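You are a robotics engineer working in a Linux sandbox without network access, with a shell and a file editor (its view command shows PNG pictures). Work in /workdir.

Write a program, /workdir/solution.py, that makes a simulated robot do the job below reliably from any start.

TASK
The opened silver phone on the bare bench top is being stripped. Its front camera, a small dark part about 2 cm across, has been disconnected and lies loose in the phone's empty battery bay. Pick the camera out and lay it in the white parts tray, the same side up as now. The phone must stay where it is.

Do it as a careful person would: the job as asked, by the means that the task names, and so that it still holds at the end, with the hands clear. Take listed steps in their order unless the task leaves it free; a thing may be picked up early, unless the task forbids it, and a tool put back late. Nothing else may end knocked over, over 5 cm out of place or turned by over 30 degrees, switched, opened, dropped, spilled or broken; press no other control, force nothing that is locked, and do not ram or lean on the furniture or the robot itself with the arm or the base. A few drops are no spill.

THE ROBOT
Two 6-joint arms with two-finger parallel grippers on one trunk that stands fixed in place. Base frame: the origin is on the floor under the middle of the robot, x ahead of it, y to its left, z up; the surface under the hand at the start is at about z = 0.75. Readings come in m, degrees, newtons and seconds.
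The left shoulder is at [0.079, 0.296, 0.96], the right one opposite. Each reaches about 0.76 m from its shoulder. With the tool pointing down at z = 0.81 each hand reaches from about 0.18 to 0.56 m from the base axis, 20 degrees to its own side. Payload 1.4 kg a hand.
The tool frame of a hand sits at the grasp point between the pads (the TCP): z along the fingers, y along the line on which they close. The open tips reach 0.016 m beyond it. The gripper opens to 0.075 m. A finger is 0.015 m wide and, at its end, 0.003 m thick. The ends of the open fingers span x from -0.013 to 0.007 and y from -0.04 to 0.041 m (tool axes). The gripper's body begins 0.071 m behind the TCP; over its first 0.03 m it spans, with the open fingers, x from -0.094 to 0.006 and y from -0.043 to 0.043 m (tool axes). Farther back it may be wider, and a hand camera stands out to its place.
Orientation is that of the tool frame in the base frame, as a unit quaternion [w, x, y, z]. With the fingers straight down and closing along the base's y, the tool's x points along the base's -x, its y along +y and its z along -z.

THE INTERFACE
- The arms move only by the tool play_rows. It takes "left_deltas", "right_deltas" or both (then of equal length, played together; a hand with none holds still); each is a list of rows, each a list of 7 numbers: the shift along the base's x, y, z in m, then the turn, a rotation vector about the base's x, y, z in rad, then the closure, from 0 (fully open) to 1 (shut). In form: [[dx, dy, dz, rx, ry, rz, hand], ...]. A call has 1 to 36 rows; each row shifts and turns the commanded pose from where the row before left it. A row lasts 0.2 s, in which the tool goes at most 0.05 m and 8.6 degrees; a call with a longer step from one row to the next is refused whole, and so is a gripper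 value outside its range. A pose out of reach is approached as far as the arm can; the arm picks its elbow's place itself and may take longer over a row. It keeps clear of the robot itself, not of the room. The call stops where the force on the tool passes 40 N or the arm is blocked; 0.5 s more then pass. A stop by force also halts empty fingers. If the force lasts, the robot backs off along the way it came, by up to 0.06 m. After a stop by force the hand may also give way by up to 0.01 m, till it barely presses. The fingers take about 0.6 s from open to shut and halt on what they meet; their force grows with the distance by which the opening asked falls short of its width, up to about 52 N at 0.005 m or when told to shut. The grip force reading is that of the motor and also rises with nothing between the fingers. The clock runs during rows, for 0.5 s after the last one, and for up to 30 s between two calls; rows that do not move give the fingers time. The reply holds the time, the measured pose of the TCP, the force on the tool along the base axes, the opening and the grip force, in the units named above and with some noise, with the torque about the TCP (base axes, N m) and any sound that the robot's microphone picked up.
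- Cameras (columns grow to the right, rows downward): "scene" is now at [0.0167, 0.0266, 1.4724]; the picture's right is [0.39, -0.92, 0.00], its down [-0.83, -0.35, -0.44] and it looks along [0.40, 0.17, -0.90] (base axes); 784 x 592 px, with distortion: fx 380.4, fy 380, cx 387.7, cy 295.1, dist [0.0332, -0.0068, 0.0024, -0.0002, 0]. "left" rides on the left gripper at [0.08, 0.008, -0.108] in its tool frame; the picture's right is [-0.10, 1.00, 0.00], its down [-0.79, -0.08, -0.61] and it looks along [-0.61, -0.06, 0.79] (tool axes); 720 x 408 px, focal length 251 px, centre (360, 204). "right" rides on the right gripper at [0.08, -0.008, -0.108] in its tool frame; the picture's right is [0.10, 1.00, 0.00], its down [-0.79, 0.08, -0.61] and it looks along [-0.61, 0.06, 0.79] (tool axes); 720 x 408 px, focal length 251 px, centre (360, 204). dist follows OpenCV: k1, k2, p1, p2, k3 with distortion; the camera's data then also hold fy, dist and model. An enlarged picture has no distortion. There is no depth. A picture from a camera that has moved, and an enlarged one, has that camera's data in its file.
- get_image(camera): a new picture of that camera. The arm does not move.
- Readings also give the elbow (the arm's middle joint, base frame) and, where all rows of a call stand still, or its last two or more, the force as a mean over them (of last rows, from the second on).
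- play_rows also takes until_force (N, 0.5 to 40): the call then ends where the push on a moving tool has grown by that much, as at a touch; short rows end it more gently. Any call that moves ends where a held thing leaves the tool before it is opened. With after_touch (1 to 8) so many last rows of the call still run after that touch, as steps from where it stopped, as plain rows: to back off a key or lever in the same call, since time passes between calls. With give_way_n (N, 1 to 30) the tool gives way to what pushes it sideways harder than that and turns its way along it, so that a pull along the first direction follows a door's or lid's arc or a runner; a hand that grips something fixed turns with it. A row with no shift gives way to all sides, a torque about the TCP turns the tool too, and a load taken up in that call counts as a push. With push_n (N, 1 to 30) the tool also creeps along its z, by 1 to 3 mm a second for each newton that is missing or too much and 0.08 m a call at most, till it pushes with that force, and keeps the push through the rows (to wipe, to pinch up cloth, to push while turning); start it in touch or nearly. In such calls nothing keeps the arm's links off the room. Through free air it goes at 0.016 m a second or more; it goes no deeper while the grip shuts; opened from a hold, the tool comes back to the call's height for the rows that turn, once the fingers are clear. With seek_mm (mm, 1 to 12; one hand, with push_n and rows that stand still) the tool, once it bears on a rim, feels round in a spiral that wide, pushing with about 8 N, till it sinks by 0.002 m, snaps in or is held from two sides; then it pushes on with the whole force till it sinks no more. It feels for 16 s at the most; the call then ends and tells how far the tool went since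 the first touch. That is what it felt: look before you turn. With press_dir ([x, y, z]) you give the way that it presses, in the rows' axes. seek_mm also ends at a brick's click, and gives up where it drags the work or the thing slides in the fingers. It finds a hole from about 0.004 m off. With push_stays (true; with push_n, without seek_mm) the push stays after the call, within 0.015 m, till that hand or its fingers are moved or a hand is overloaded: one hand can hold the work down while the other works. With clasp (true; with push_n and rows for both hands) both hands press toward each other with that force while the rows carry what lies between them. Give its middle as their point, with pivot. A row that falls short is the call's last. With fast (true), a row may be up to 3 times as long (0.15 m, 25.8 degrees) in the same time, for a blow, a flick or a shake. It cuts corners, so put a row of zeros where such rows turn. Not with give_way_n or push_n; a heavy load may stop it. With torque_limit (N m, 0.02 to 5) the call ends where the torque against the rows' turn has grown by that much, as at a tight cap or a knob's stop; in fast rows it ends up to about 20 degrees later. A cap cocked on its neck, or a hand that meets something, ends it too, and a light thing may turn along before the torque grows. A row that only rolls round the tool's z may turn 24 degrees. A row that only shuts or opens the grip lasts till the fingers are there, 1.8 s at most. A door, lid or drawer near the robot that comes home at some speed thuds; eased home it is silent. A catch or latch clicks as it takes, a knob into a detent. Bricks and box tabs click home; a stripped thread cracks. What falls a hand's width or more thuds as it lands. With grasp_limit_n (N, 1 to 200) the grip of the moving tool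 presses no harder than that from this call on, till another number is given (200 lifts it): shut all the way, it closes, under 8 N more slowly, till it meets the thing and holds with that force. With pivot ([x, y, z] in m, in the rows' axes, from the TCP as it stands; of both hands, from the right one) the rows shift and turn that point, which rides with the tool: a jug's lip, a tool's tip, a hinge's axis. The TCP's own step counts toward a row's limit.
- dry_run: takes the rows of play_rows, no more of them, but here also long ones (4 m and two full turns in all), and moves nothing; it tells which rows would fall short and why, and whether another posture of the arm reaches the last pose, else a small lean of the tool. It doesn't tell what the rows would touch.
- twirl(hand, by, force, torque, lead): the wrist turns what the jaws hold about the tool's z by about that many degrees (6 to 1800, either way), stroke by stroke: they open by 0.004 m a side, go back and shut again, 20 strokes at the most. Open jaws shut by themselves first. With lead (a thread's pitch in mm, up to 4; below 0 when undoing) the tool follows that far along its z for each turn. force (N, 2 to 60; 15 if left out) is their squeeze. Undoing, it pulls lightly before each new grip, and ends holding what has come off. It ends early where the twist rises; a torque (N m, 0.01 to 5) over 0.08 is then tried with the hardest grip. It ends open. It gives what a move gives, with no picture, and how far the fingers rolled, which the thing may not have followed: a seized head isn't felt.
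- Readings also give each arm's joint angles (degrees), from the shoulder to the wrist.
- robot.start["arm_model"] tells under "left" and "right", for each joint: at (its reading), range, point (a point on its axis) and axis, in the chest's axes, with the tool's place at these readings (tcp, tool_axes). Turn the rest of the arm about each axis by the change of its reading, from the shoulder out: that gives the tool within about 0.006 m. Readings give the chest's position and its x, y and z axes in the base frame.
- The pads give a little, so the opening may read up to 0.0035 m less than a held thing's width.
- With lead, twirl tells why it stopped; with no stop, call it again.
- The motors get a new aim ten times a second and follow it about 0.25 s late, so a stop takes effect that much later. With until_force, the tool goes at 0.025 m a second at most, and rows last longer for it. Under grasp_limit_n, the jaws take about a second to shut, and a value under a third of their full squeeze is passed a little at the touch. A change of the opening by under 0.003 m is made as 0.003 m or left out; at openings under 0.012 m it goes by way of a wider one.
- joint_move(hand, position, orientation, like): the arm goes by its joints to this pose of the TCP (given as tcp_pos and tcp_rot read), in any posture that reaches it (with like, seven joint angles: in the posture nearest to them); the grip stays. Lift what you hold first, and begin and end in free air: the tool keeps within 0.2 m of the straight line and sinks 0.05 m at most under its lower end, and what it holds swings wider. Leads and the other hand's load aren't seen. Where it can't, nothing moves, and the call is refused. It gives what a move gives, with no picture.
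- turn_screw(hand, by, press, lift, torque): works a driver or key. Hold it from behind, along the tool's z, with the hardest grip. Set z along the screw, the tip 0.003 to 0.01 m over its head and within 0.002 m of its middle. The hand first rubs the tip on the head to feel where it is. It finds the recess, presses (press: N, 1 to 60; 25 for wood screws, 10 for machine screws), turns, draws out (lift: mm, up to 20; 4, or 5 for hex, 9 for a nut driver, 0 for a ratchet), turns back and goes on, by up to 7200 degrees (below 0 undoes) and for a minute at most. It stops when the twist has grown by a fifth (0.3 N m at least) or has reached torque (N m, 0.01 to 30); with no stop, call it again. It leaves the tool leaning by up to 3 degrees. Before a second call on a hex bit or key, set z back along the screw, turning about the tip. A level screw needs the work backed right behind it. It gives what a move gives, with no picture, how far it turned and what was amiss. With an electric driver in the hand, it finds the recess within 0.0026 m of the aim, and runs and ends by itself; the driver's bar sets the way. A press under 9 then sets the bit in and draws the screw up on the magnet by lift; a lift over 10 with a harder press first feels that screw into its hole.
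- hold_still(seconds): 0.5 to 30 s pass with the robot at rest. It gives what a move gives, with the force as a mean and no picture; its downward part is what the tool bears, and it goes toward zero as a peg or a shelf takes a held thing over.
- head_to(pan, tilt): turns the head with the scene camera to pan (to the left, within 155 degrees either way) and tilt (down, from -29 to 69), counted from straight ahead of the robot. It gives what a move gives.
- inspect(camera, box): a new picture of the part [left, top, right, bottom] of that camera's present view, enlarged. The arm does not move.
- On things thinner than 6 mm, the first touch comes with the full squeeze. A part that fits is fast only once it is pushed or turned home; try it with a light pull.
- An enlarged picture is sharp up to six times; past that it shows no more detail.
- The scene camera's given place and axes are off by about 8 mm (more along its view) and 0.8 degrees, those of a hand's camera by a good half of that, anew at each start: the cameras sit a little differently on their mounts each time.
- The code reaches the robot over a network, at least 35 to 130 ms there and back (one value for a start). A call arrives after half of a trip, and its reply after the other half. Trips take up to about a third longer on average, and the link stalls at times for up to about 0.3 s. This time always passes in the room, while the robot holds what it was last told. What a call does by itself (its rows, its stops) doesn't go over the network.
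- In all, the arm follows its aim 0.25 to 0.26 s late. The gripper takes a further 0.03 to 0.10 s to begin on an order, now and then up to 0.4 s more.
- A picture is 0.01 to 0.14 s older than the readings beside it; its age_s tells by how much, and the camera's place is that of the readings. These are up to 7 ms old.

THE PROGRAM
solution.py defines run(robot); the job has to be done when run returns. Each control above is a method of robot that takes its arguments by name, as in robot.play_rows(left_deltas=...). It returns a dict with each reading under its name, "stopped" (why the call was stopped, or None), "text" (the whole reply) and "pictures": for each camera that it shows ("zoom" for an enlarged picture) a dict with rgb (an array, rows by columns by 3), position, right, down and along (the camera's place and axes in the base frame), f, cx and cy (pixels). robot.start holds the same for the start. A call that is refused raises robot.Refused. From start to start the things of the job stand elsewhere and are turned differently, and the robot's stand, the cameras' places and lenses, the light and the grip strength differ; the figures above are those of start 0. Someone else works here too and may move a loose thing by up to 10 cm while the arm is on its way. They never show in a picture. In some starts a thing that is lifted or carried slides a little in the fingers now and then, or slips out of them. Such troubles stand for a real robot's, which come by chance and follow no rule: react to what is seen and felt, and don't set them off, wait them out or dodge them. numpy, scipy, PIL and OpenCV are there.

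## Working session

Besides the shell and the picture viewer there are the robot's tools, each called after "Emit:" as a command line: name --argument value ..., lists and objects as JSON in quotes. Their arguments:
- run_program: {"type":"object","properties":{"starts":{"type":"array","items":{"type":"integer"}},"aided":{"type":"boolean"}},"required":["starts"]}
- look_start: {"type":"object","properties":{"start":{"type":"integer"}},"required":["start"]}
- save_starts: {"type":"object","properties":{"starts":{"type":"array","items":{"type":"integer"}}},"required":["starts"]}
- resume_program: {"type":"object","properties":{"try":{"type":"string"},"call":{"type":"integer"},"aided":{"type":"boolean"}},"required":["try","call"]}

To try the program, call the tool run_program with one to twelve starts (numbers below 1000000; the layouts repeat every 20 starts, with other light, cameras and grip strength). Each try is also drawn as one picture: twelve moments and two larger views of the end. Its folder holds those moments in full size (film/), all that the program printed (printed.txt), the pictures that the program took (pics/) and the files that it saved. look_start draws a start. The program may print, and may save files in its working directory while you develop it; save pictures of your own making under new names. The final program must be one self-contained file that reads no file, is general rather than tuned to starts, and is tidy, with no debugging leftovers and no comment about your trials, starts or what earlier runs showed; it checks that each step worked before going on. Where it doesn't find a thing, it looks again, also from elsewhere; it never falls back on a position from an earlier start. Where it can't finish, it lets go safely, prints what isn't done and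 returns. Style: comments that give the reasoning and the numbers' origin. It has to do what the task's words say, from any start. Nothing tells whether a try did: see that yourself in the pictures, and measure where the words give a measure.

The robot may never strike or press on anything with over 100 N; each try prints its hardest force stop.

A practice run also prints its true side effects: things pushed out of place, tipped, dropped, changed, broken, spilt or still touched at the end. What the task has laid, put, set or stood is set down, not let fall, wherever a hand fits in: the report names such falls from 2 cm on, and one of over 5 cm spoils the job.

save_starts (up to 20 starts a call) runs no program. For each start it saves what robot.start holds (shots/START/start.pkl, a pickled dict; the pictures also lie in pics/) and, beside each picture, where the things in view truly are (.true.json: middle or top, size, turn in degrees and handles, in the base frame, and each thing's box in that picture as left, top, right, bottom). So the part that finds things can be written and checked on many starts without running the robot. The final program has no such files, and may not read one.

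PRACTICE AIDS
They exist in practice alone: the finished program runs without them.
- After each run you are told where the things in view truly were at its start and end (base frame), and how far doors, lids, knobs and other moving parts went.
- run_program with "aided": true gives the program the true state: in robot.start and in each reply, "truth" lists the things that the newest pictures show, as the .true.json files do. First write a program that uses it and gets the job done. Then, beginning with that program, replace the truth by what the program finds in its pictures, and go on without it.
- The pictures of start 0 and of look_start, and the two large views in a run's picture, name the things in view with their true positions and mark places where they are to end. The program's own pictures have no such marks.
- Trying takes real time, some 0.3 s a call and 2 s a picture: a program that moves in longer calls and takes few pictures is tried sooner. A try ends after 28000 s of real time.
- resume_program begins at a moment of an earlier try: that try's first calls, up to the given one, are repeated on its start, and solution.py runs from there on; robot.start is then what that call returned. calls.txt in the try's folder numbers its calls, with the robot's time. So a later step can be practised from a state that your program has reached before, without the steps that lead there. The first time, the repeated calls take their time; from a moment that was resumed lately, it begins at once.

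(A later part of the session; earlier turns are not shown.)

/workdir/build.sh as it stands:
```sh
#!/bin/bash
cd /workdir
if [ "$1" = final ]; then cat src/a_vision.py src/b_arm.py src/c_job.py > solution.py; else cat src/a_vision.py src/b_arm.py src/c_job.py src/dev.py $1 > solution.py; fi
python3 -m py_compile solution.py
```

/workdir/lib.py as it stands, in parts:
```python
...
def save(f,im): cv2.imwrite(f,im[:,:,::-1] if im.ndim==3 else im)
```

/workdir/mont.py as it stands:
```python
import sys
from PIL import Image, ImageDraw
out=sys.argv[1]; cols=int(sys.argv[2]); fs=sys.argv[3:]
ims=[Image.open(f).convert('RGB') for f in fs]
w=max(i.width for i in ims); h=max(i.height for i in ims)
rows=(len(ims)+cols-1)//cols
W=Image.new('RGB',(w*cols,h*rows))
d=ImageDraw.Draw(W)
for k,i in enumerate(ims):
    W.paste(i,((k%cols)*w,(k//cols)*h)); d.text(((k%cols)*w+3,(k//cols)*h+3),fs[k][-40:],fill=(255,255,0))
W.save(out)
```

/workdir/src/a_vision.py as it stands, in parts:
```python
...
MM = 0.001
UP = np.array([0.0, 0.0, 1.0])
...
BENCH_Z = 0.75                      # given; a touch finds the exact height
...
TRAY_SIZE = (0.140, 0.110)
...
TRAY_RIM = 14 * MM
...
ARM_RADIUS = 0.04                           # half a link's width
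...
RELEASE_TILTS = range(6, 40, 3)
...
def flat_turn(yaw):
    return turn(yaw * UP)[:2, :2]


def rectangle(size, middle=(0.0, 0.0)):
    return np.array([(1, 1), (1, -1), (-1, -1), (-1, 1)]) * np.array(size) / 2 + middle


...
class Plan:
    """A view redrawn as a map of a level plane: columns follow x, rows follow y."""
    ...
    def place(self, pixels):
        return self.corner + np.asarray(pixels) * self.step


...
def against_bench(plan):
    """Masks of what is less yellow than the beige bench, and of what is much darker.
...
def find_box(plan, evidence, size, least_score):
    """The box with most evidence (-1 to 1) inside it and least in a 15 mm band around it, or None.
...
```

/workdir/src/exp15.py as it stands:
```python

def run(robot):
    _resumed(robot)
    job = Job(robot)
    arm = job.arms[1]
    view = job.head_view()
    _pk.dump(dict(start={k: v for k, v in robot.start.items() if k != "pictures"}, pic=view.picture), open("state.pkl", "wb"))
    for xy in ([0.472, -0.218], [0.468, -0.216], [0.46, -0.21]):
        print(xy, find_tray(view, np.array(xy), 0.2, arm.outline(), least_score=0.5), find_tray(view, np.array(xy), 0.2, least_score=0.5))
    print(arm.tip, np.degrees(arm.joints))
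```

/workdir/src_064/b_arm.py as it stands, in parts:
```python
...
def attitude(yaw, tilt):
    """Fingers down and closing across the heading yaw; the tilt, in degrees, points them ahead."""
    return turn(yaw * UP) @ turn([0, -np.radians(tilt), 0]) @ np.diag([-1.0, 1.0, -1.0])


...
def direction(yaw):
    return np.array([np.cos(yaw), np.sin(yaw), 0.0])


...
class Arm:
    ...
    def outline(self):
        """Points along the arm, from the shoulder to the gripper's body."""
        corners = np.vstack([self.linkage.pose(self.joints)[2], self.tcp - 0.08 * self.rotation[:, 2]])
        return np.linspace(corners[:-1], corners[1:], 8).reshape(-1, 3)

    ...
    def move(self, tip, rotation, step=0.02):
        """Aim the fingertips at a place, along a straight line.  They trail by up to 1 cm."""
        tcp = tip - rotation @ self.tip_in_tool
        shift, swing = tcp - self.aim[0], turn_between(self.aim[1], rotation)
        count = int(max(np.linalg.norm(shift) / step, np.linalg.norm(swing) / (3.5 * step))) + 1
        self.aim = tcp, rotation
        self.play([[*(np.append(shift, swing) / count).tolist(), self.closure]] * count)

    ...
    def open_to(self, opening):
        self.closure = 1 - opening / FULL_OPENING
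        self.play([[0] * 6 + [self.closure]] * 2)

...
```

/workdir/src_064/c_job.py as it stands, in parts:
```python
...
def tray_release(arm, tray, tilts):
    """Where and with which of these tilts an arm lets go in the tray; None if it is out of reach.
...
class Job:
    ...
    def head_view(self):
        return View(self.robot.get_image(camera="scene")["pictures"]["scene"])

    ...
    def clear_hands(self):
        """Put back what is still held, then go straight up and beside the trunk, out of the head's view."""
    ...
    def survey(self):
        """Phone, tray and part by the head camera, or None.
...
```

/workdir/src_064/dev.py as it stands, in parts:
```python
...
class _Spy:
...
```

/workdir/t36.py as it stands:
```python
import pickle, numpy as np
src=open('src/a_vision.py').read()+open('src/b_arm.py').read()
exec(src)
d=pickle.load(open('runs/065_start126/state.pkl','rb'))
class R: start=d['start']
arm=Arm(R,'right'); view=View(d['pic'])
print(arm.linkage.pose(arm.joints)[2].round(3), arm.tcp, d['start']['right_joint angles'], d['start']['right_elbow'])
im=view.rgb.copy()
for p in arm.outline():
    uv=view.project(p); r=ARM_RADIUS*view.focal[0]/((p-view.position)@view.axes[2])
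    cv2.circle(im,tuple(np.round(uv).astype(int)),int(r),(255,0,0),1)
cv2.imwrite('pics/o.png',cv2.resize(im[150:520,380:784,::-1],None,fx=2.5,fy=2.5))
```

View /workdir/pics/o.png

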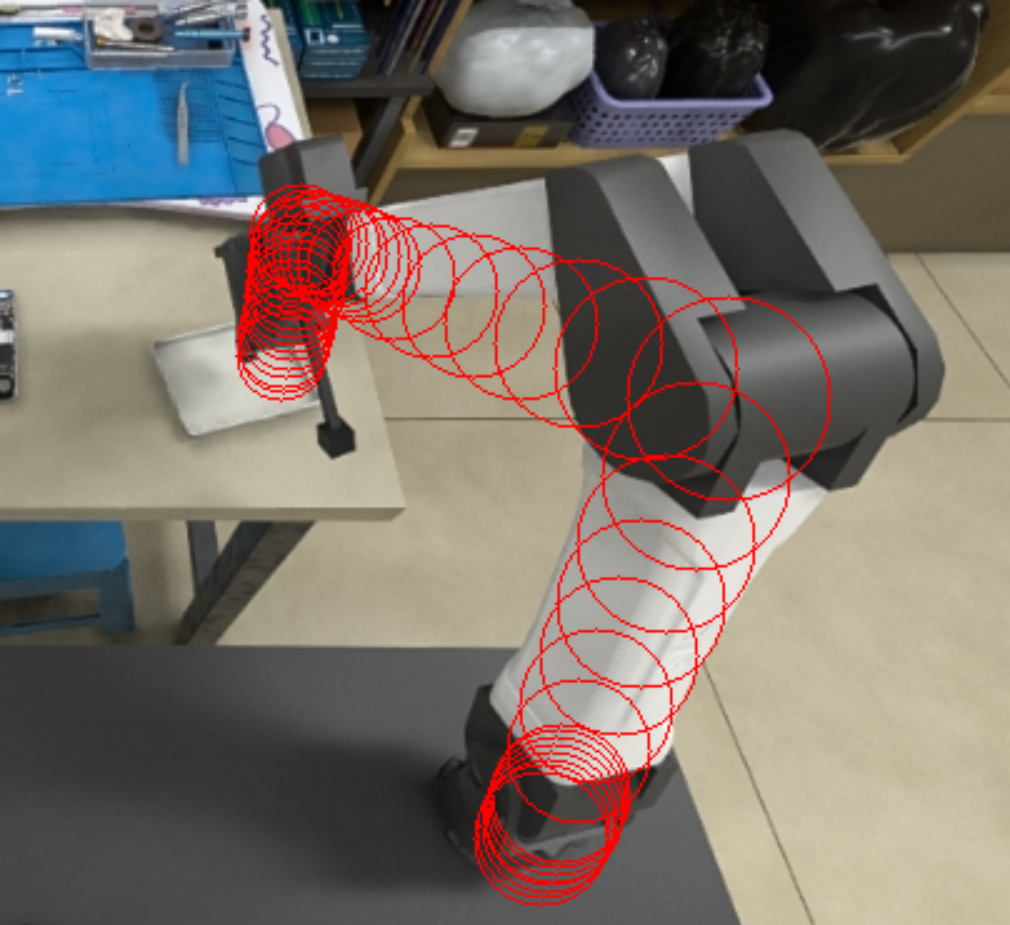

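```bash
cd /workdir; cat >> t36.py <<'EOF'
def ev(view, xy, half, arm_points=()):
    z = BENCH_Z + TRAY_RIM / 2
    plan = Plan(view, xy, z, half, 2 * MM)
    places = plan.place(np.stack(np.indices(plan.seen.shape)[::-1], -1))
    for point in arm_points:
        scale = (view.position[2] - z) / (view.position[2] - point[2])
        shadow = view.position + scale * (point - view.position)
        plan.seen &= np.linalg.norm(places - shadow[:2], axis=-1) > scale * ARM_RADIUS
    grey, dark = against_bench(plan)
    e=np.where(grey,1.0,-1.0)*~dark*plan.seen
    return plan, e
outs=[]
for pts in (arm.outline(),()):
    plan,e=ev(view,np.array([0.472,-0.218]),0.2,pts)
    b=find_box(plan,e,TRAY_SIZE,0)
    im=np.dstack([((e+1)*127).astype(np.uint8)]*3)
    pix=(b.xy+rectangle(TRAY_SIZE)@flat_turn(b.yaw).T-plan.corner)/plan.step
    cv2.polylines(im,[pix.astype(np.int32)],True,(255,0,0))
    outs+= [im]
outs.append(plan.rgb)
cv2.imwrite('pics/o.png',cv2.resize(np.hstack(outs)[:,:,::-1],None,fx=2.2,fy=2.2,interpolation=cv2.INTER_NEAREST))
EOF
python3 t36.py >/dev/null
```

```text
(no output)
```

View /workdir/pics/o.png

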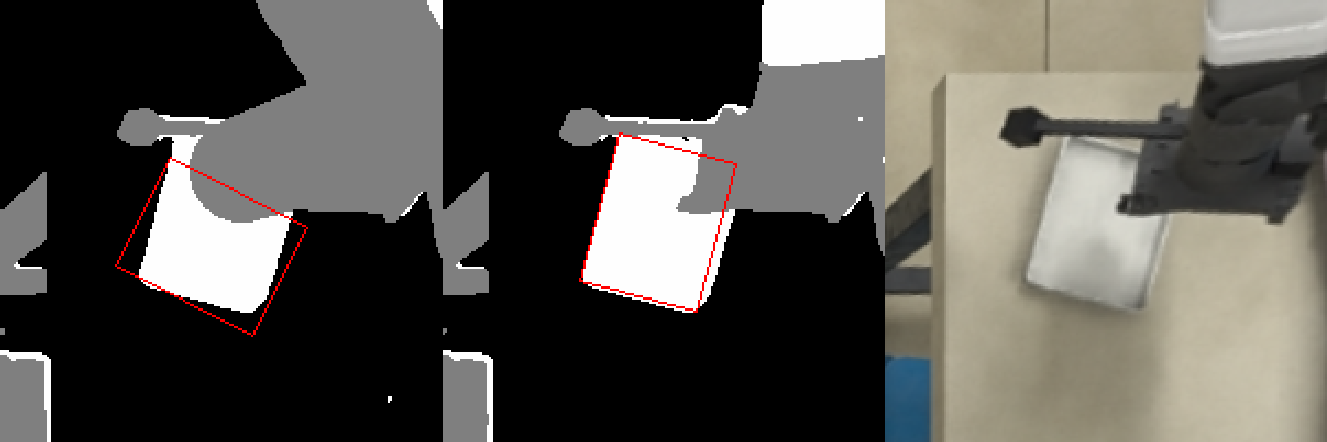

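```bash
cd /workdir; P=runs/064_start126/pics; python3 mont.py pics/m126.png 3 $P/0{13,16,28,40,52,72,83,99}_zoom.png $P/117_zoom.png; python3 -c "
from PIL import Image
i=Image.open('pics/m126.png'); print(i.size); i.resize((i.width*2//3,i.height*2//3)).save('pics/m126.png')"; sed -n 84,99p runs/064_start126/calls.txt | tr '\n' ';'
```

```text
(2352, 1773)
84 73.4 s play_rows;85 74.2 s play_rows;86 74.2 s inspect;87 76.2 s play_rows;88 77.4 s play_rows;89 78.2 s play_rows;90 79.0 s play_rows;91 79.7 s play_rows;92 80.5 s play_rows;93 81.3 s play_rows;94 82.1 s play_rows;95 82.9 s play_rows;96 83.7 s play_rows;97 84.9 s play_rows;98 89.8 s play_rows;99 90.9 s head_to;
```

View /workdir/pics/m126.png

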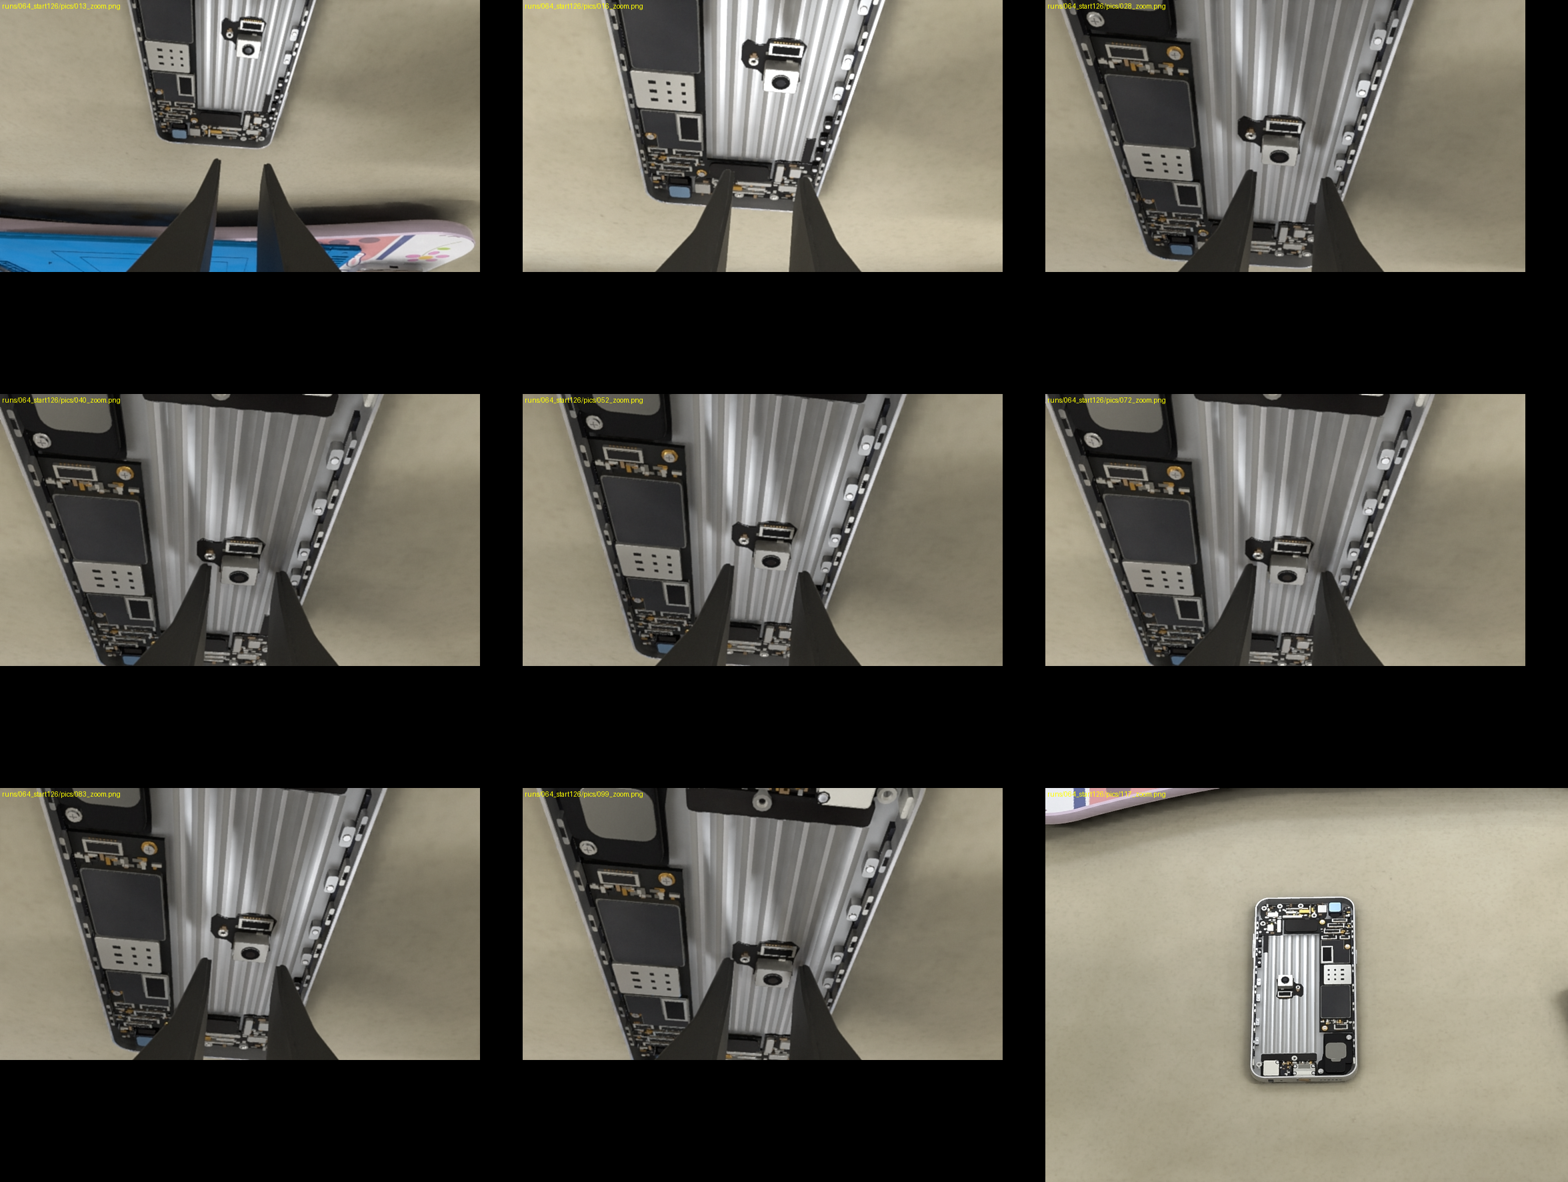

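```bash
cd /workdir; echo "ROUNDS = 4" > src/exp15.py; ./build.sh src/exp15.py
```

```text
(no output)
```

Emit:
run_program --starts '[126]' --aided true

```text
start 126: the program ran to its end; ended at 226 s after 248 calls; force stops 0; side effects: none; picture: runs/066_start126/film.png
truly, at the start (base frame, m): front camera middle [0.476, 0.049, 0.753], turned -90.0 degrees; white parts tray top [0.447, -0.21, 0.753], turned -165.0 degrees; opened phone middle [0.48, 0.04, 0.753], turned -90.0 degrees; fan dial middle [0.566, 0.481, 0.951], turned to 0.0 degrees (shut 0.0, open 120.0); table fan middle [0.601, 0.473, 0.935], turned -90.0 degrees; parts tray middle [0.447, -0.21, 0.757], turned -165.0 degrees; tilting fan head middle [0.597, 0.438, 1.157], turned to -0.0 degrees (shut 0.0, open 30.0); fan rotor middle [0.597, 0.408, 1.156], turned to -0.1 degrees (shut 0.0, open 360.0); speaker module middle [0.43, 0.02, 0.753], turned -90.0 degrees; warming plate switch middle [0.595, 0.725, 0.782], turned to -12.0 degrees (shut -12.0, open 12.0); mobile phone middle [0.67, 0.642, 0.754], turned -88.0 degrees; logic board middle [0.49, 0.032, 0.753], turned -90.0 degrees; warming plate dial middle [0.588, 0.78, 0.78], turned to 0.0 degrees (shut 0.0, open 120.0); rear camera middle [0.541, 0.02, 0.753], turned -90.0 degrees; speaker module middle [0.699, 0.206, 0.8], turned -85.0 degrees
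truly, at the end (base frame, m): front camera middle [0.477, 0.049, 0.753], turned -89.0 degrees; white parts tray top [0.447, -0.21, 0.753], turned -165.0 degrees; opened phone middle [0.481, 0.043, 0.753], turned -91.0 degrees; parts tray middle [0.447, -0.21, 0.757], turned -165.0 degrees; phone screw middle [0.419, 0.033, 0.753], turned -91.0 degrees; speaker module middle [0.431, 0.024, 0.753], turned -91.0 degrees; phone screw middle [0.45, 0.03, 0.753], turned -91.0 degrees; table fan middle [0.601, 0.474, 0.935], turned -90.0 degrees; phone screw middle [0.442, 0.015, 0.753], turned -91.0 degrees; fan rotor middle [0.597, 0.409, 1.157], turned to -0.0 degrees (shut 0.0, open 360.0); logic board middle [0.491, 0.034, 0.753], turned -91.0 degrees; tilting fan head middle [0.597, 0.439, 1.157], turned to 0.6 degrees (shut 0.0, open 30.0); phone screw middle [0.511, 0.014, 0.753], turned -91.0 degrees; phone screw middle [0.532, 0.031, 0.753], turned -91.0 degrees; rear camera middle [0.542, 0.022, 0.753], turned -91.0 degrees
truly, parts that move: fan dial turns from 0 (shut) to 120 (open) degrees: 0 at the start, 0 to 0 on the way, 0 at the end; tilting fan head turns from 0 (shut) to 30 (open) degrees: -0 at the start, -0 to 0.6 on the way, 0.6 at the end; fan rotor turns from 0 (shut) to 360 (open) degrees: -0.1 at the start, -0.1 to -0 on the way, -0 at the end; warming plate switch turns from -12 (shut) to 12 (open) degrees: -12 at the start, -12 to -12 on the way, -12 at the end; warming plate dial turns from 0 (shut) to 120 (open) degrees: 0 at the start, 0 to 0 on the way, 0 at the end; tweezer arm turns from 0 (shut) to 3 (open) degrees: 3.2 at the start, 3.2 to 3.2 on the way, 3.2 at the end
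Looking again: the tray cannot be seen or reached
Looking again: the tray cannot be seen or reached
Not done: the front camera was not seen lying lens up in the parts tray.
```

```bash
cd /workdir; sed -n 1,175p runs/066_start126/dev.txt | cut -c1-170
```

```text
   move l tip [262.4, 310.8, 929.1] lead [2.4, 0.8, -0.9] open 75.0 Fz 1.1 Fxy 3.1 t 2.6
   move r tip [261.0, -310.4, 930.2] lead [1.0, -0.4, 0.2] open 75.0 Fz 1.2 Fxy 3.5 t 4.8
== clear_hands None
  #4 get_image scene camera [476.0, 49.0, 753.0] -90 t0  phone [480.0, 40.0, 753.0] -90 t0 s tray [447.0, -210.0, 757.0] -165 t0
   find_phone Box([504.0, 36.0] 0)
   find_tray Box([472.0, -218.0] -75)
  #5 inspect scene camera [476.0, 49.0, 753.0] -90 t0  phone [480.0, 40.0, 753.0] -90 t0 s tray [447.0, -210.0, 757.0] -165 t0
   find_phone Box([504.0, 38.0] 0)
   fit_part 0 Found([500.2, 48.9] 0 0.83)
   find_part Part([500.2, 48.9] 0 0)
   find_bay Box([499.5, 47.5] 0)
   choose_grasp Grasp(right 0 27 g0)
   choose_grasp room 6.5 floor 1 cube
open_to tip [260.8, -310.4, 930.1] open 75.0 grip 0.0
   move r tip [362.5, 36.7, 903.7] lead [-0.6, -1.3, 3.7] open 75.0 Fz -3.5 Fxy 11.4 t 14.1
  #8 inspect right camera [476.0, 49.0, 753.0] -90 t0  phone [480.0, 40.0, 753.0] -90 t0 s tray [447.0, -210.0, 757.0] -165 t0
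   find_fingertips [10.3, -0.1, 8.2]
== measure_fingertips None
open_to tip [358.6, 37.3, 910.7] open 17.4 grip 0.1
   move r tip [492.2, 50.4, 804.3] lead [-3.1, 1.6, 5.8] open 17.4 Fz 0.7 Fxy 3.7 t 18.0
  #11 inspect right camera [476.0, 49.0, 753.0] -90 t0  phone [480.0, 40.0, 753.0] -90 t0 s tray [447.0, -210.0, 757.0] -165 t0
   locate_camera (R[1.0, -1.0, 0.8], [401.6, 36.5, 868.1])
   fit_part 0 Found([476.5, 50.4] 0 0.78)
sight_part tip-spot [16.5, 0.0, 47.2] yaw 0 offset [-23.8, 1.4, 6.0]
   move r tip [478.7, 49.9, 786.5] lead [3.0, -0.5, 7.4] open 17.4 Fz 1.2 Fxy 7.1 t 19.5
  #13 inspect right camera [476.0, 49.0, 753.0] -90 t0  phone [480.0, 40.0, 753.0] -90 t0 s tray [447.0, -210.0, 757.0] -165 t0
   locate_camera (R[1.7, -0.7, 0.6], [393.1, 36.6, 856.2])
   fit_part 0 Found([474.8, 52.9] 0 0.77)
sight_part tip-spot [4.7, -3.0, 28.6] yaw 0 offset [-25.8, 4.0, 6.9]
== approach (Grasp(right 0 24 g0), [474.0, 52.9, 757.9])
   move r tip [474.3, 51.3, 782.7] lead [1.5, -0.5, 5.7] open 17.4 Fz 1.0 Fxy 1.8 t 20.7
   move r tip [474.0, 51.7, 781.5] lead [1.9, -0.9, 6.5] open 17.4 Fz 1.5 Fxy 1.7 t 21.5
   move r tip [473.8, 52.4, 780.7] lead [2.3, -0.7, 7.6] open 17.4 Fz 0.5 Fxy 1.6 t 22.3
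   move r tip [473.4, 52.9, 779.0] lead [2.3, -0.5, 7.9] open 17.4 Fz 1.0 Fxy 4.3 t 23.1
   move r tip [473.5, 53.2, 778.5] lead [2.7, -0.2, 9.4] open 17.4 Fz 1.6 Fxy 1.1 t 23.8
   move r tip [473.7, 53.4, 776.5] lead [3.2, 0.2, 9.4] open 17.4 Fz 1.6 Fxy 10.0 t 24.7
   move r tip [472.8, 52.5, 773.8] lead [2.8, -0.5, 8.7] open 17.4 Fz 1.8 Fxy 1.4 t 25.5
   move r tip [473.2, 52.9, 773.3] lead [3.1, -0.3, 10.2] open 17.4 Fz 2.3 Fxy 1.6 t 26.3
   move r tip [472.7, 53.6, 771.8] lead [2.8, 0.5, 10.7] open 17.4 Fz 1.5 Fxy 0.5 t 27.1
   move r tip [473.1, 53.5, 769.6] lead [3.2, 0.7, 10.5] open 17.4 Fz 1.8 Fxy 1.3 t 27.8
   move r tip [472.6, 52.7, 766.9] lead [2.8, 0.3, 9.8] open 17.4 Fz 1.1 Fxy 5.9 t 28.6
  #25 inspect right camera [476.0, 49.0, 753.0] -90 t0  phone [480.0, 40.0, 753.0] -90 t0 s tray [447.0, -210.0, 757.0] -165 t0
   locate_camera (R[2.3, -0.2, 0.7], [387.2, 39.0, 838.5])
   fit_part 0 Found([475.8, 52.4] -2 0.72)
sight_part tip-spot [-2.5, 0.3, 10.1] yaw -2 offset [-25.3, 3.4, 5.8]
   move r tip [472.7, 53.5, 765.5] lead [2.2, 1.2, 10.4] open 17.4 Fz 1.9 Fxy 1.2 t 29.8
   move r tip [473.2, 52.7, 762.7] lead [2.1, 1.0, 9.6] open 17.4 Fz 1.3 Fxy 4.5 t 30.6
   move r tip [472.8, 52.5, 760.0] lead [1.5, 0.9, 8.9] open 17.4 Fz 1.8 Fxy 1.1 t 31.4
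   move r tip [473.6, 52.5, 760.1] lead [1.7, 1.0, 11.0] open 17.4 Fz 0.9 Fxy 5.5 t 32.4
   move r tip [474.0, 52.6, 759.6] lead [2.0, 1.2, 12.5] open 17.4 Fz 2.9 Fxy 3.7 t 33.1
   move r tip [474.1, 53.4, 759.3] lead [2.2, 2.1, 14.3] open 17.4 Fz 2.6 Fxy 4.9 t 33.9
   move r tip [474.6, 53.0, 759.2] lead [2.8, 2.2, 16.2] open 17.4 Fz 3.4 Fxy 4.7 t 34.7
   move r tip [474.6, 53.2, 759.2] lead [3.2, 2.7, 18.2] open 17.4 Fz 4.9 Fxy 2.5 t 35.5
   move r tip [474.6, 53.1, 759.3] lead [3.2, 2.6, 13.2] open 17.4 Fz 3.9 Fxy 0.5 t 36.2
touch_down tip [474.6, 53.1, 759.3] open 17.4 grip 0.2
  #35 inspect right camera [478.0, 51.0, 753.0] -90 t0  phone [480.0, 40.0, 753.0] -90 t0 s tray [447.0, -210.0, 757.0] -165 t0
   fit_part 0 Found([473.5, 52.1] -2 0.77)
sight_part tip-spot [1.9, 1.0, 0.0] yaw -2 offset [-25.3, 3.4, 5.8]
   move r tip [473.8, 53.1, 763.8] lead [-0.8, 0.0, 4.5] open 17.4 Fz 0.7 Fxy 14.4 t 37.5
   move r tip [475.7, 53.5, 766.3] lead [0.7, 0.3, 5.0] open 17.4 Fz 0.0 Fxy 7.4 t 38.3
   move r tip [475.4, 53.4, 766.4] lead [0.9, 0.4, 3.1] open 17.4 Fz 0.6 Fxy 1.9 t 39.1
   move r tip [474.6, 52.8, 766.6] lead [0.5, -0.0, 1.3] open 17.4 Fz 0.1 Fxy 1.3 t 39.9
   move r tip [472.9, 51.4, 766.2] lead [-1.2, -1.6, -1.2] open 17.4 Fz 0.0 Fxy 3.8 t 40.6
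   move r tip [474.1, 52.6, 769.1] lead [-0.8, -1.3, -0.3] open 17.4 Fz -0.2 Fxy 5.4 t 41.4
   move r tip [474.9, 52.7, 771.6] lead [-0.2, -1.4, 0.3] open 17.4 Fz -0.8 Fxy 6.2 t 42.2
rise tip [474.9, 52.7, 771.6] open 17.4 grip 0.0
   move r tip [472.7, 53.0, 769.7] lead [-0.3, -0.6, 0.3] open 17.4 Fz -1.0 Fxy 11.4 t 43.1
   move r tip [471.0, 50.8, 764.6] lead [-0.9, -2.1, -2.8] open 17.4 Fz -0.5 Fxy 7.0 t 43.9
  #45 inspect right camera [478.0, 51.0, 753.0] -90 t0  phone [480.0, 40.0, 753.0] -90 t0 s tray [447.0, -210.0, 757.0] -165 t0
   locate_camera (R[1.4, -1.0, 1.0], [387.1, 38.8, 834.2])
   fit_part 0 Found([475.0, 53.1] 0 0.75)
sight_part tip-spot [-3.2, -2.3, 4.9] yaw 0 offset [-26.6, 3.4, 8.7]
   move r tip [470.8, 51.0, 764.3] lead [-1.6, -2.8, -1.1] open 17.4 Fz -0.2 Fxy 3.0 t 45.1
   move r tip [471.8, 51.7, 765.2] lead [-1.2, -2.9, 1.8] open 17.4 Fz 0.9 Fxy 10.3 t 45.8
   move r tip [473.0, 52.8, 766.1] lead [-0.1, -2.3, 4.7] open 17.4 Fz -0.2 Fxy 0.8 t 46.6
   move r tip [473.3, 53.7, 766.0] lead [0.6, -1.3, 6.7] open 17.4 Fz 0.8 Fxy 1.8 t 47.4
   move r tip [474.0, 54.0, 764.0] lead [2.0, -0.4, 6.7] open 17.4 Fz 0.8 Fxy 8.0 t 48.2
   move r tip [472.2, 52.6, 760.2] lead [1.2, -1.1, 4.9] open 17.4 Fz 0.3 Fxy 2.3 t 49.0
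   move r tip [472.4, 53.0, 760.0] lead [1.5, -0.7, 6.7] open 17.4 Fz 1.4 Fxy 6.0 t 49.8
   move r tip [472.6, 52.7, 759.7] lead [1.8, -0.7, 8.4] open 17.4 Fz 3.2 Fxy 7.8 t 50.5
   move r tip [472.3, 53.1, 759.7] lead [1.8, -0.3, 10.4] open 17.4 Fz 3.2 Fxy 6.0 t 51.3
   move r tip [472.4, 53.0, 759.7] lead [2.1, -0.1, 12.4] open 17.4 Fz 3.5 Fxy 6.9 t 52.1
   move r tip [472.2, 53.1, 759.4] lead [2.1, 0.2, 14.1] open 17.4 Fz 4.1 Fxy 4.0 t 52.9
   move r tip [472.3, 52.8, 759.4] lead [2.2, -0.1, 10.5] open 17.4 Fz 3.1 Fxy 1.6 t 53.6
touch_down tip [472.3, 52.8, 759.4] open 17.4 grip 0.5
  #58 inspect right camera [478.0, 51.0, 753.0] -90 t0  phone [480.0, 40.0, 753.0] -90 t0 s tray [447.0, -210.0, 757.0] -165 t0
   fit_part 0 Found([473.3, 53.3] 0 0.77)
sight_part tip-spot [-0.2, -0.4, 0.0] yaw 0 offset [-26.6, 3.4, 8.7]
== straddle None
shut tip [474.2, 54.3, 760.8] open 9.3 grip 11.8
   move r tip [475.0, 54.5, 767.1] lead [0.8, 0.2, 6.3] open 9.3 Fz -0.5 Fxy 1.8 t 56.3
   move r tip [474.9, 54.4, 767.1] lead [1.1, 0.2, 4.3] open 9.3 Fz 0.7 Fxy 3.8 t 57.1
   move r tip [474.3, 53.7, 767.2] lead [0.8, -0.5, 2.4] open 9.3 Fz -0.6 Fxy 3.3 t 57.9
   move r tip [473.9, 52.9, 767.1] lead [0.5, -1.6, 0.3] open 9.3 Fz -0.6 Fxy 1.6 t 58.7
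   move r tip [472.6, 52.7, 768.3] lead [-1.0, -2.5, -0.6] open 9.3 Fz -0.7 Fxy 5.4 t 59.5
   move r tip [474.4, 54.6, 773.0] lead [0.1, -1.5, 2.2] open 9.3 Fz -0.3 Fxy 5.4 t 60.3
   move r tip [471.4, 52.2, 784.8] lead [-2.9, -3.8, -8.8] open 9.3 Fz -1.9 Fxy 2.4 t 61.5
rise tip [471.4, 52.2, 784.8] open 9.3 grip 11.7
== pick Grasp(right 0 24 g0)
   move r tip [443.1, -216.1, 794.2] lead [-2.3, -1.6, -2.2] open 9.3 Fz -1.1 Fxy 2.2 t 64.9
  #68 get_image scene camera [449.0, -216.0, 791.0] -79 t1  phone [480.0, 41.0, 753.0] -90 t0 s tray [447.0, -210.0, 757.0] -165 t0
   find_tray Box([464.0, -194.0] 27)
   move r tip [436.8, -192.6, 794.5] lead [-0.6, -2.0, -1.9] open 9.3 Fz -1.3 Fxy 4.2 t 66.2
  #70 get_image scene camera [442.0, -194.0, 791.0] -76 t1  phone [480.0, 41.0, 753.0] -90 t0 s tray [447.0, -210.0, 757.0] -165 t0
   find_tray Box([468.0, -216.0] -75)
   move r tip [439.6, -213.0, 793.6] lead [-1.8, -0.4, -2.8] open 9.3 Fz -1.1 Fxy 2.0 t 67.4
  #72 get_image scene camera [445.0, -213.0, 790.0] -79 t1  phone [480.0, 41.0, 753.0] -90 t0 s tray [447.0, -210.0, 757.0] -165 t0
   find_tray Box([464.0, -194.0] 27)
!! carry Setback('the tray cannot be seen or reached')
!! advance Setback('the tray cannot be seen or reached')
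   move r tip [438.0, -213.4, 794.3] lead [-1.6, -0.4, -2.1] open 9.3 Fz -0.9 Fxy 4.2 t 68.4
   move r tip [437.0, -213.1, 795.9] lead [-3.4, -0.3, -4.5] open 9.3 Fz -3.3 Fxy 3.8 t 69.2
rise tip [437.0, -213.1, 795.9] open 9.3 grip 11.3
   move r tip [471.8, 51.4, 800.2] lead [-0.5, -1.4, 5.8] open 9.3 Fz 0.5 Fxy 10.2 t 72.6
   move r tip [473.5, 54.6, 792.2] lead [1.2, 1.7, 10.8] open 9.3 Fz 0.9 Fxy 5.4 t 73.5
   move r tip [473.2, 53.4, 789.5] lead [1.6, 1.5, 10.1] open 9.3 Fz 2.0 Fxy 0.7 t 74.3
   move r tip [472.2, 52.8, 785.9] lead [1.0, 1.2, 8.5] open 9.3 Fz 1.3 Fxy 4.2 t 75.1
   move r tip [471.7, 52.7, 784.6] lead [0.5, 1.1, 9.2] open 9.3 Fz 1.2 Fxy 1.3 t 75.9
   move r tip [472.4, 52.6, 784.0] lead [0.9, 1.0, 10.6] open 9.3 Fz 1.8 Fxy 0.3 t 76.7
   move r tip [472.0, 52.4, 780.6] lead [0.6, 0.6, 9.2] open 9.3 Fz 1.7 Fxy 8.6 t 77.5
   move r tip [472.8, 52.9, 779.7] lead [1.2, 1.0, 10.3] open 9.3 Fz 2.0 Fxy 0.7 t 78.2
   move r tip [472.4, 53.0, 777.2] lead [1.1, 1.1, 9.8] open 9.3 Fz 2.5 Fxy 1.0 t 79.0
   move r tip [472.1, 53.3, 776.0] lead [0.9, 1.5, 10.6] open 9.3 Fz 1.7 Fxy 1.0 t 79.8
   move r tip [471.8, 52.5, 772.9] lead [0.5, 1.0, 9.5] open 9.3 Fz 1.4 Fxy 0.1 t 80.6
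   move r tip [471.6, 52.3, 770.2] lead [0.0, 0.6, 8.8] open 9.3 Fz 1.6 Fxy 1.9 t 81.3
   move r tip [471.5, 52.5, 768.7] lead [-0.4, 0.6, 9.3] open 9.3 Fz 1.2 Fxy 1.9 t 82.1
   move r tip [470.9, 51.7, 764.4] lead [-1.5, -0.4, 7.0] open 9.3 Fz 1.3 Fxy 6.2 t 82.9
   move r tip [470.3, 51.1, 760.9] lead [-2.7, -1.5, 5.5] open 9.3 Fz 1.9 Fxy 5.4 t 83.7
   move r tip [472.0, 52.6, 760.4] lead [-2.0, -0.9, 7.0] open 9.3 Fz 1.2 Fxy 6.9 t 84.5
   move r tip [471.8, 52.9, 760.3] lead [-2.3, -0.7, 8.9] open 9.3 Fz 2.4 Fxy 6.1 t 85.2
   move r tip [473.0, 53.5, 760.3] lead [-1.4, -0.0, 10.9] open 9.3 Fz 3.7 Fxy 6.7 t 86.0
   move r tip [473.1, 53.7, 760.3] lead [-1.3, 0.2, 8.5] open 9.3 Fz 1.6 Fxy 12.0 t 86.8
touch_down tip [473.1, 53.7, 760.3] open 9.3 grip 11.2
open_to tip [473.3, 53.5, 760.7] open 17.4 grip 0.1
== leave_part None
== set_down None
   move r tip [472.7, 53.1, 760.5] lead [-0.6, -0.4, -0.2] open 17.4 Fz -1.3 Fxy 7.2 t 89.4
   move r tip [470.5, 51.2, 761.0] lead [-3.1, -2.6, -3.7] open 17.4 Fz -1.1 Fxy 3.5 t 90.2
   move r tip [472.3, 52.7, 766.6] lead [-2.7, -2.2, -2.1] open 17.4 Fz -1.2 Fxy 7.5 t 91.0
   move r tip [473.0, 53.3, 770.2] lead [-2.5, -2.0, -0.6] open 17.4 Fz 0.4 Fxy 3.4 t 91.7
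   move r tip [473.3, 53.4, 771.4] lead [-2.3, -2.0, -1.3] open 17.4 Fz 0.6 Fxy 10.6 t 92.5
   move r tip [471.2, 51.5, 787.4] lead [-4.5, -3.9, -9.7] open 17.4 Fz -1.7 Fxy 8.2 t 93.9
rise tip [471.2, 51.5, 787.4] open 17.4 grip 0.1
   move r tip [261.4, -311.8, 929.7] lead [1.4, -1.8, -0.3] open 17.4 Fz -0.5 Fxy 2.8 t 99.1
== clear_hands None
  #103 get_image scene camera [477.0, 50.0, 753.0] -90 t0  phone [480.0, 41.0, 753.0] -90 t0 s tray [447.0, -210.0, 757.0] -165 t0
   find_phone Box([504.0, 38.0] 0)
   find_tray Box([472.0, -218.0] -75)
  #104 inspect scene camera [477.0, 50.0, 753.0] -90 t0  phone [480.0, 41.0, 753.0] -90 t0 s tray [447.0, -210.0, 757.0] -165 t0
   find_phone Box([504.0, 38.0] 0)
  #105 inspect scene camera [477.0, 50.0, 753.0] -90 t0  phone [480.0, 41.0, 753.0] -90 t0 s tray [447.0, -210.0, 757.0] -165 t0
   fit_part 0 Found([501.0, 49.6] 0 0.84)
   find_part Part([501.0, 49.6] 0 0)
   find_bay Box([499.5, 47.5] 0)
   choose_grasp Grasp(right 0 24 g0)
   choose_grasp room 5.7 floor 1 cube
open_to tip [261.3, -311.9, 929.6] open 17.4 grip 0.1
   move r tip [471.6, 51.0, 804.6] lead [-2.1, -2.0, 5.2] open 17.4 Fz 0.3 Fxy 15.1 t 108.5
  #108 inspect right camera [477.0, 50.0, 753.0] -90 t0  phone [480.0, 41.0, 753.0] -90 t0 s tray [447.0, -210.0, 757.0] -165 t0
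   locate_camera (R[1.2, -0.8, 0.9], [386.3, 39.0, 876.7])
   fit_part 0 Found([476.5, 52.2] 0 0.79)
sight_part tip-spot [-4.2, -1.2, 47.2] yaw 0 offset [-24.5, 2.6, 6.4]
   move r tip [475.3, 53.5, 787.9] lead [-0.4, 1.2, 8.5] open 17.4 Fz 2.1 Fxy 0.3 t 110.0
  #110 inspect right camera [477.0, 50.0, 753.0] -90 t0  phone [480.0, 41.0, 753.0] -90 t0 s tray [447.0, -210.0, 757.0] -165 t0
   locate_camera (R[1.9, -0.7, 0.7], [389.7, 40.2, 858.6])
   fit_part 0 Found([476.0, 52.4] -2 0.78)
sight_part tip-spot [0.1, 1.0, 30.3] yaw -2 offset [-25.5, 3.0, 6.6]
== approach (Grasp(right 0 24 g0), [475.2, 52.5, 757.6])
   move r tip [474.3, 52.7, 785.2] lead [-0.8, 0.9, 7.8] open 17.4 Fz 2.0 Fxy 0.0 t 111.1
   move r tip [474.5, 53.0, 784.5] lead [-0.5, 1.3, 9.1] open 17.4 Fz 1.7 Fxy 1.7 t 111.9
   move r tip [474.7, 52.6, 782.6] lead [-0.1, 1.2, 9.2] open 17.4 Fz 2.4 Fxy 0.9 t 112.7
   move r tip [473.2, 52.1, 778.8] lead [-1.3, 0.8, 7.4] open 17.4 Fz 2.1 Fxy 9.1 t 113.5
   move r tip [474.5, 53.0, 778.8] lead [-0.3, 1.5, 9.4] open 17.4 Fz 2.3 Fxy 0.5 t 114.3
   move r tip [474.4, 52.9, 777.3] lead [-0.2, 1.7, 9.9] open 17.4 Fz 1.3 Fxy 0.7 t 115.0
   move r tip [474.3, 52.9, 775.4] lead [-0.1, 1.9, 10.0] open 17.4 Fz 1.5 Fxy 3.6 t 115.8
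```

```bash
cd /workdir; cat > src/exp16.py <<'EOF'

def run(robot):
    robot = _Spy(robot)
    job = Job(robot)
    job.clear_hands()
    scene = job.survey()
    rng = np.random.default_rng(int(abs(scene.tray.xy[0] * 1e4 + scene.part.xy[1] * 1e5)))
    data = []
    for arm in job.arms:
        arm.open_to(0.01)
        n = 0
        for k in range(60):
            a, r = rng.uniform(0, 2 * np.pi), (0.0 if k < 3 else rng.uniform(0.02, 0.11))
            tray = scene.tray._replace(xy=scene.tray.xy + r * direction(a)[:2] + rng.normal(0, 0.01, 2))
            if k == 3:
                tray = tray._replace(xy=scene.part.xy)
            if tray.xy[0] > 0.57 or tray.xy[1] > 0.25:
                continue
            release = tray_release(arm, tray, RELEASE_TILTS[rng.integers(0, 7):])
            if release is None:
                continue
            try:
                arm.move(release.spot + 0.05 * UP, attitude(release.yaw, release.tilt), step=0.03)
            except Setback as e:
                print(e); break
            data.append(dict(hand=arm.hand, pic=job.head_view().picture, reply={k: v for k, v in arm._r.items() if k not in ("pictures", "truth")}, aim=tray.xy))
            n += 1
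            if n == 11:
                break
        job.clear_hands()
    _pk.dump(dict(start={k: v for k, v in robot.start.items() if k != "pictures"}, tray=tuple(scene.tray), data=data), open("state.pkl", "wb"))
EOF
./build.sh src/exp16.py; for i in $(seq 0 19); do python3 - <<EOF
import json
t=json.load(open('/workdir/shots/$i/pics/000_scene.true.json'))
t=t if isinstance(t,list) else t.get('things',t)
print($i,[(x['name'][-6:],x.get('centre') or x.get('middle'),x.get('yaw')) for x in t if x['name'] in('parts tray','opened phone','front camera')])
EOF
done 2>&1 | cut -c1-170
```

```text
0 [('camera', [0.476, 0.149, 0.753], -90.0), (' phone', [0.48, 0.14, 0.753], -90.0), ('s tray', [0.422, -0.036, 0.757], -24.0)]
1 [('camera', [0.426, 0.099, 0.753], -90.0), (' phone', [0.43, 0.09, 0.753], -90.0), ('s tray', [0.337, -0.108, 0.757], -27.0), (' phone', [0.697, 0.28, 0.8], -85.0), (' 
2 [('camera', [0.476, 0.099, 0.753], -90.0), (' phone', [0.48, 0.09, 0.753], -90.0), ('s tray', [0.451, -0.092, 0.757], 121.0)]
3 [('camera', [0.526, 0.099, 0.753], -90.0), (' phone', [0.53, 0.09, 0.753], -90.0), ('s tray', [0.459, -0.085, 0.757], 34.0)]
4 [('camera', [0.426, 0.099, 0.753], -90.0), (' phone', [0.43, 0.09, 0.753], -90.0), ('s tray', [0.376, -0.115, 0.757], -167.0), (' phone', [0.697, 0.28, 0.8], -85.0)]
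5 [('camera', [0.476, 0.099, 0.753], -90.0), (' phone', [0.48, 0.09, 0.753], -90.0), ('s tray', [0.394, -0.031, 0.757], 178.0)]
6 [('camera', [0.476, 0.049, 0.753], -90.0), (' phone', [0.48, 0.04, 0.753], -90.0), ('s tray', [0.447, -0.21, 0.757], -165.0)]
7 [('camera', [0.476, 0.149, 0.753], -90.0), (' phone', [0.48, 0.14, 0.753], -90.0), ('s tray', [0.45, -0.088, 0.757], 84.0)]
8 [('camera', [0.426, 0.149, 0.753], -90.0), (' phone', [0.43, 0.14, 0.753], -90.0), ('s tray', [0.374, -0.109, 0.757], -84.0)]
9 [('camera', [0.426, 0.099, 0.753], -90.0), (' phone', [0.43, 0.09, 0.753], -90.0), ('s tray', [0.36, -0.132, 0.757], 131.0)]
10 [('camera', [0.426, 0.049, 0.753], -90.0), (' phone', [0.43, 0.04, 0.753], -90.0), ('s tray', [0.356, -0.098, 0.757], -134.0), (' phone', [0.697, 0.23, 0.8], -85.0)]
11 [('camera', [0.476, 0.149, 0.753], -90.0), (' phone', [0.48, 0.14, 0.753], -90.0), ('s tray', [0.456, -0.03, 0.757], -117.0), (' phone', [0.747, 0.33, 0.8], -85.0)]
12 [('camera', [0.476, 0.149, 0.753], -90.0), (' phone', [0.48, 0.14, 0.753], -90.0), ('s tray', [0.388, -0.13, 0.757], -37.0)]
13 [('camera', [0.426, 0.099, 0.753], -90.0), (' phone', [0.43, 0.09, 0.753], -90.0), ('s tray', [0.444, -0.036, 0.757], -110.0)]
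14 [('camera', [0.476, 0.099, 0.753], -90.0), (' phone', [0.48, 0.09, 0.753], -90.0), ('s tray', [0.36, -0.148, 0.757], -173.0)]
15 [('camera', [0.476, 0.149, 0.753], -90.0), (' phone', [0.48, 0.14, 0.753], -90.0), ('s tray', [0.413, -0.14, 0.757], -9.0)]
16 [('camera', [0.426, 0.149, 0.753], -90.0), (' phone', [0.43, 0.14, 0.753], -90.0), ('s tray', [0.376, -0.139, 0.757], -89.0)]
17 [('camera', [0.426, 0.049, 0.753], -90.0), (' phone', [0.43, 0.04, 0.753], -90.0), ('s tray', [0.383, -0.212, 0.757], -156.0)]
18 [('camera', [0.476, 0.149, 0.753], -90.0), (' phone', [0.48, 0.14, 0.753], -90.0), ('s tray', [0.419, -0.012, 0.757], -130.0)]
19 [('camera', [0.426, 0.149, 0.753], -90.0), (' phone', [0.43, 0.14, 0.753], -90.0), ('s tray', [0.442, -0.127, 0.757], -105.0)]
```

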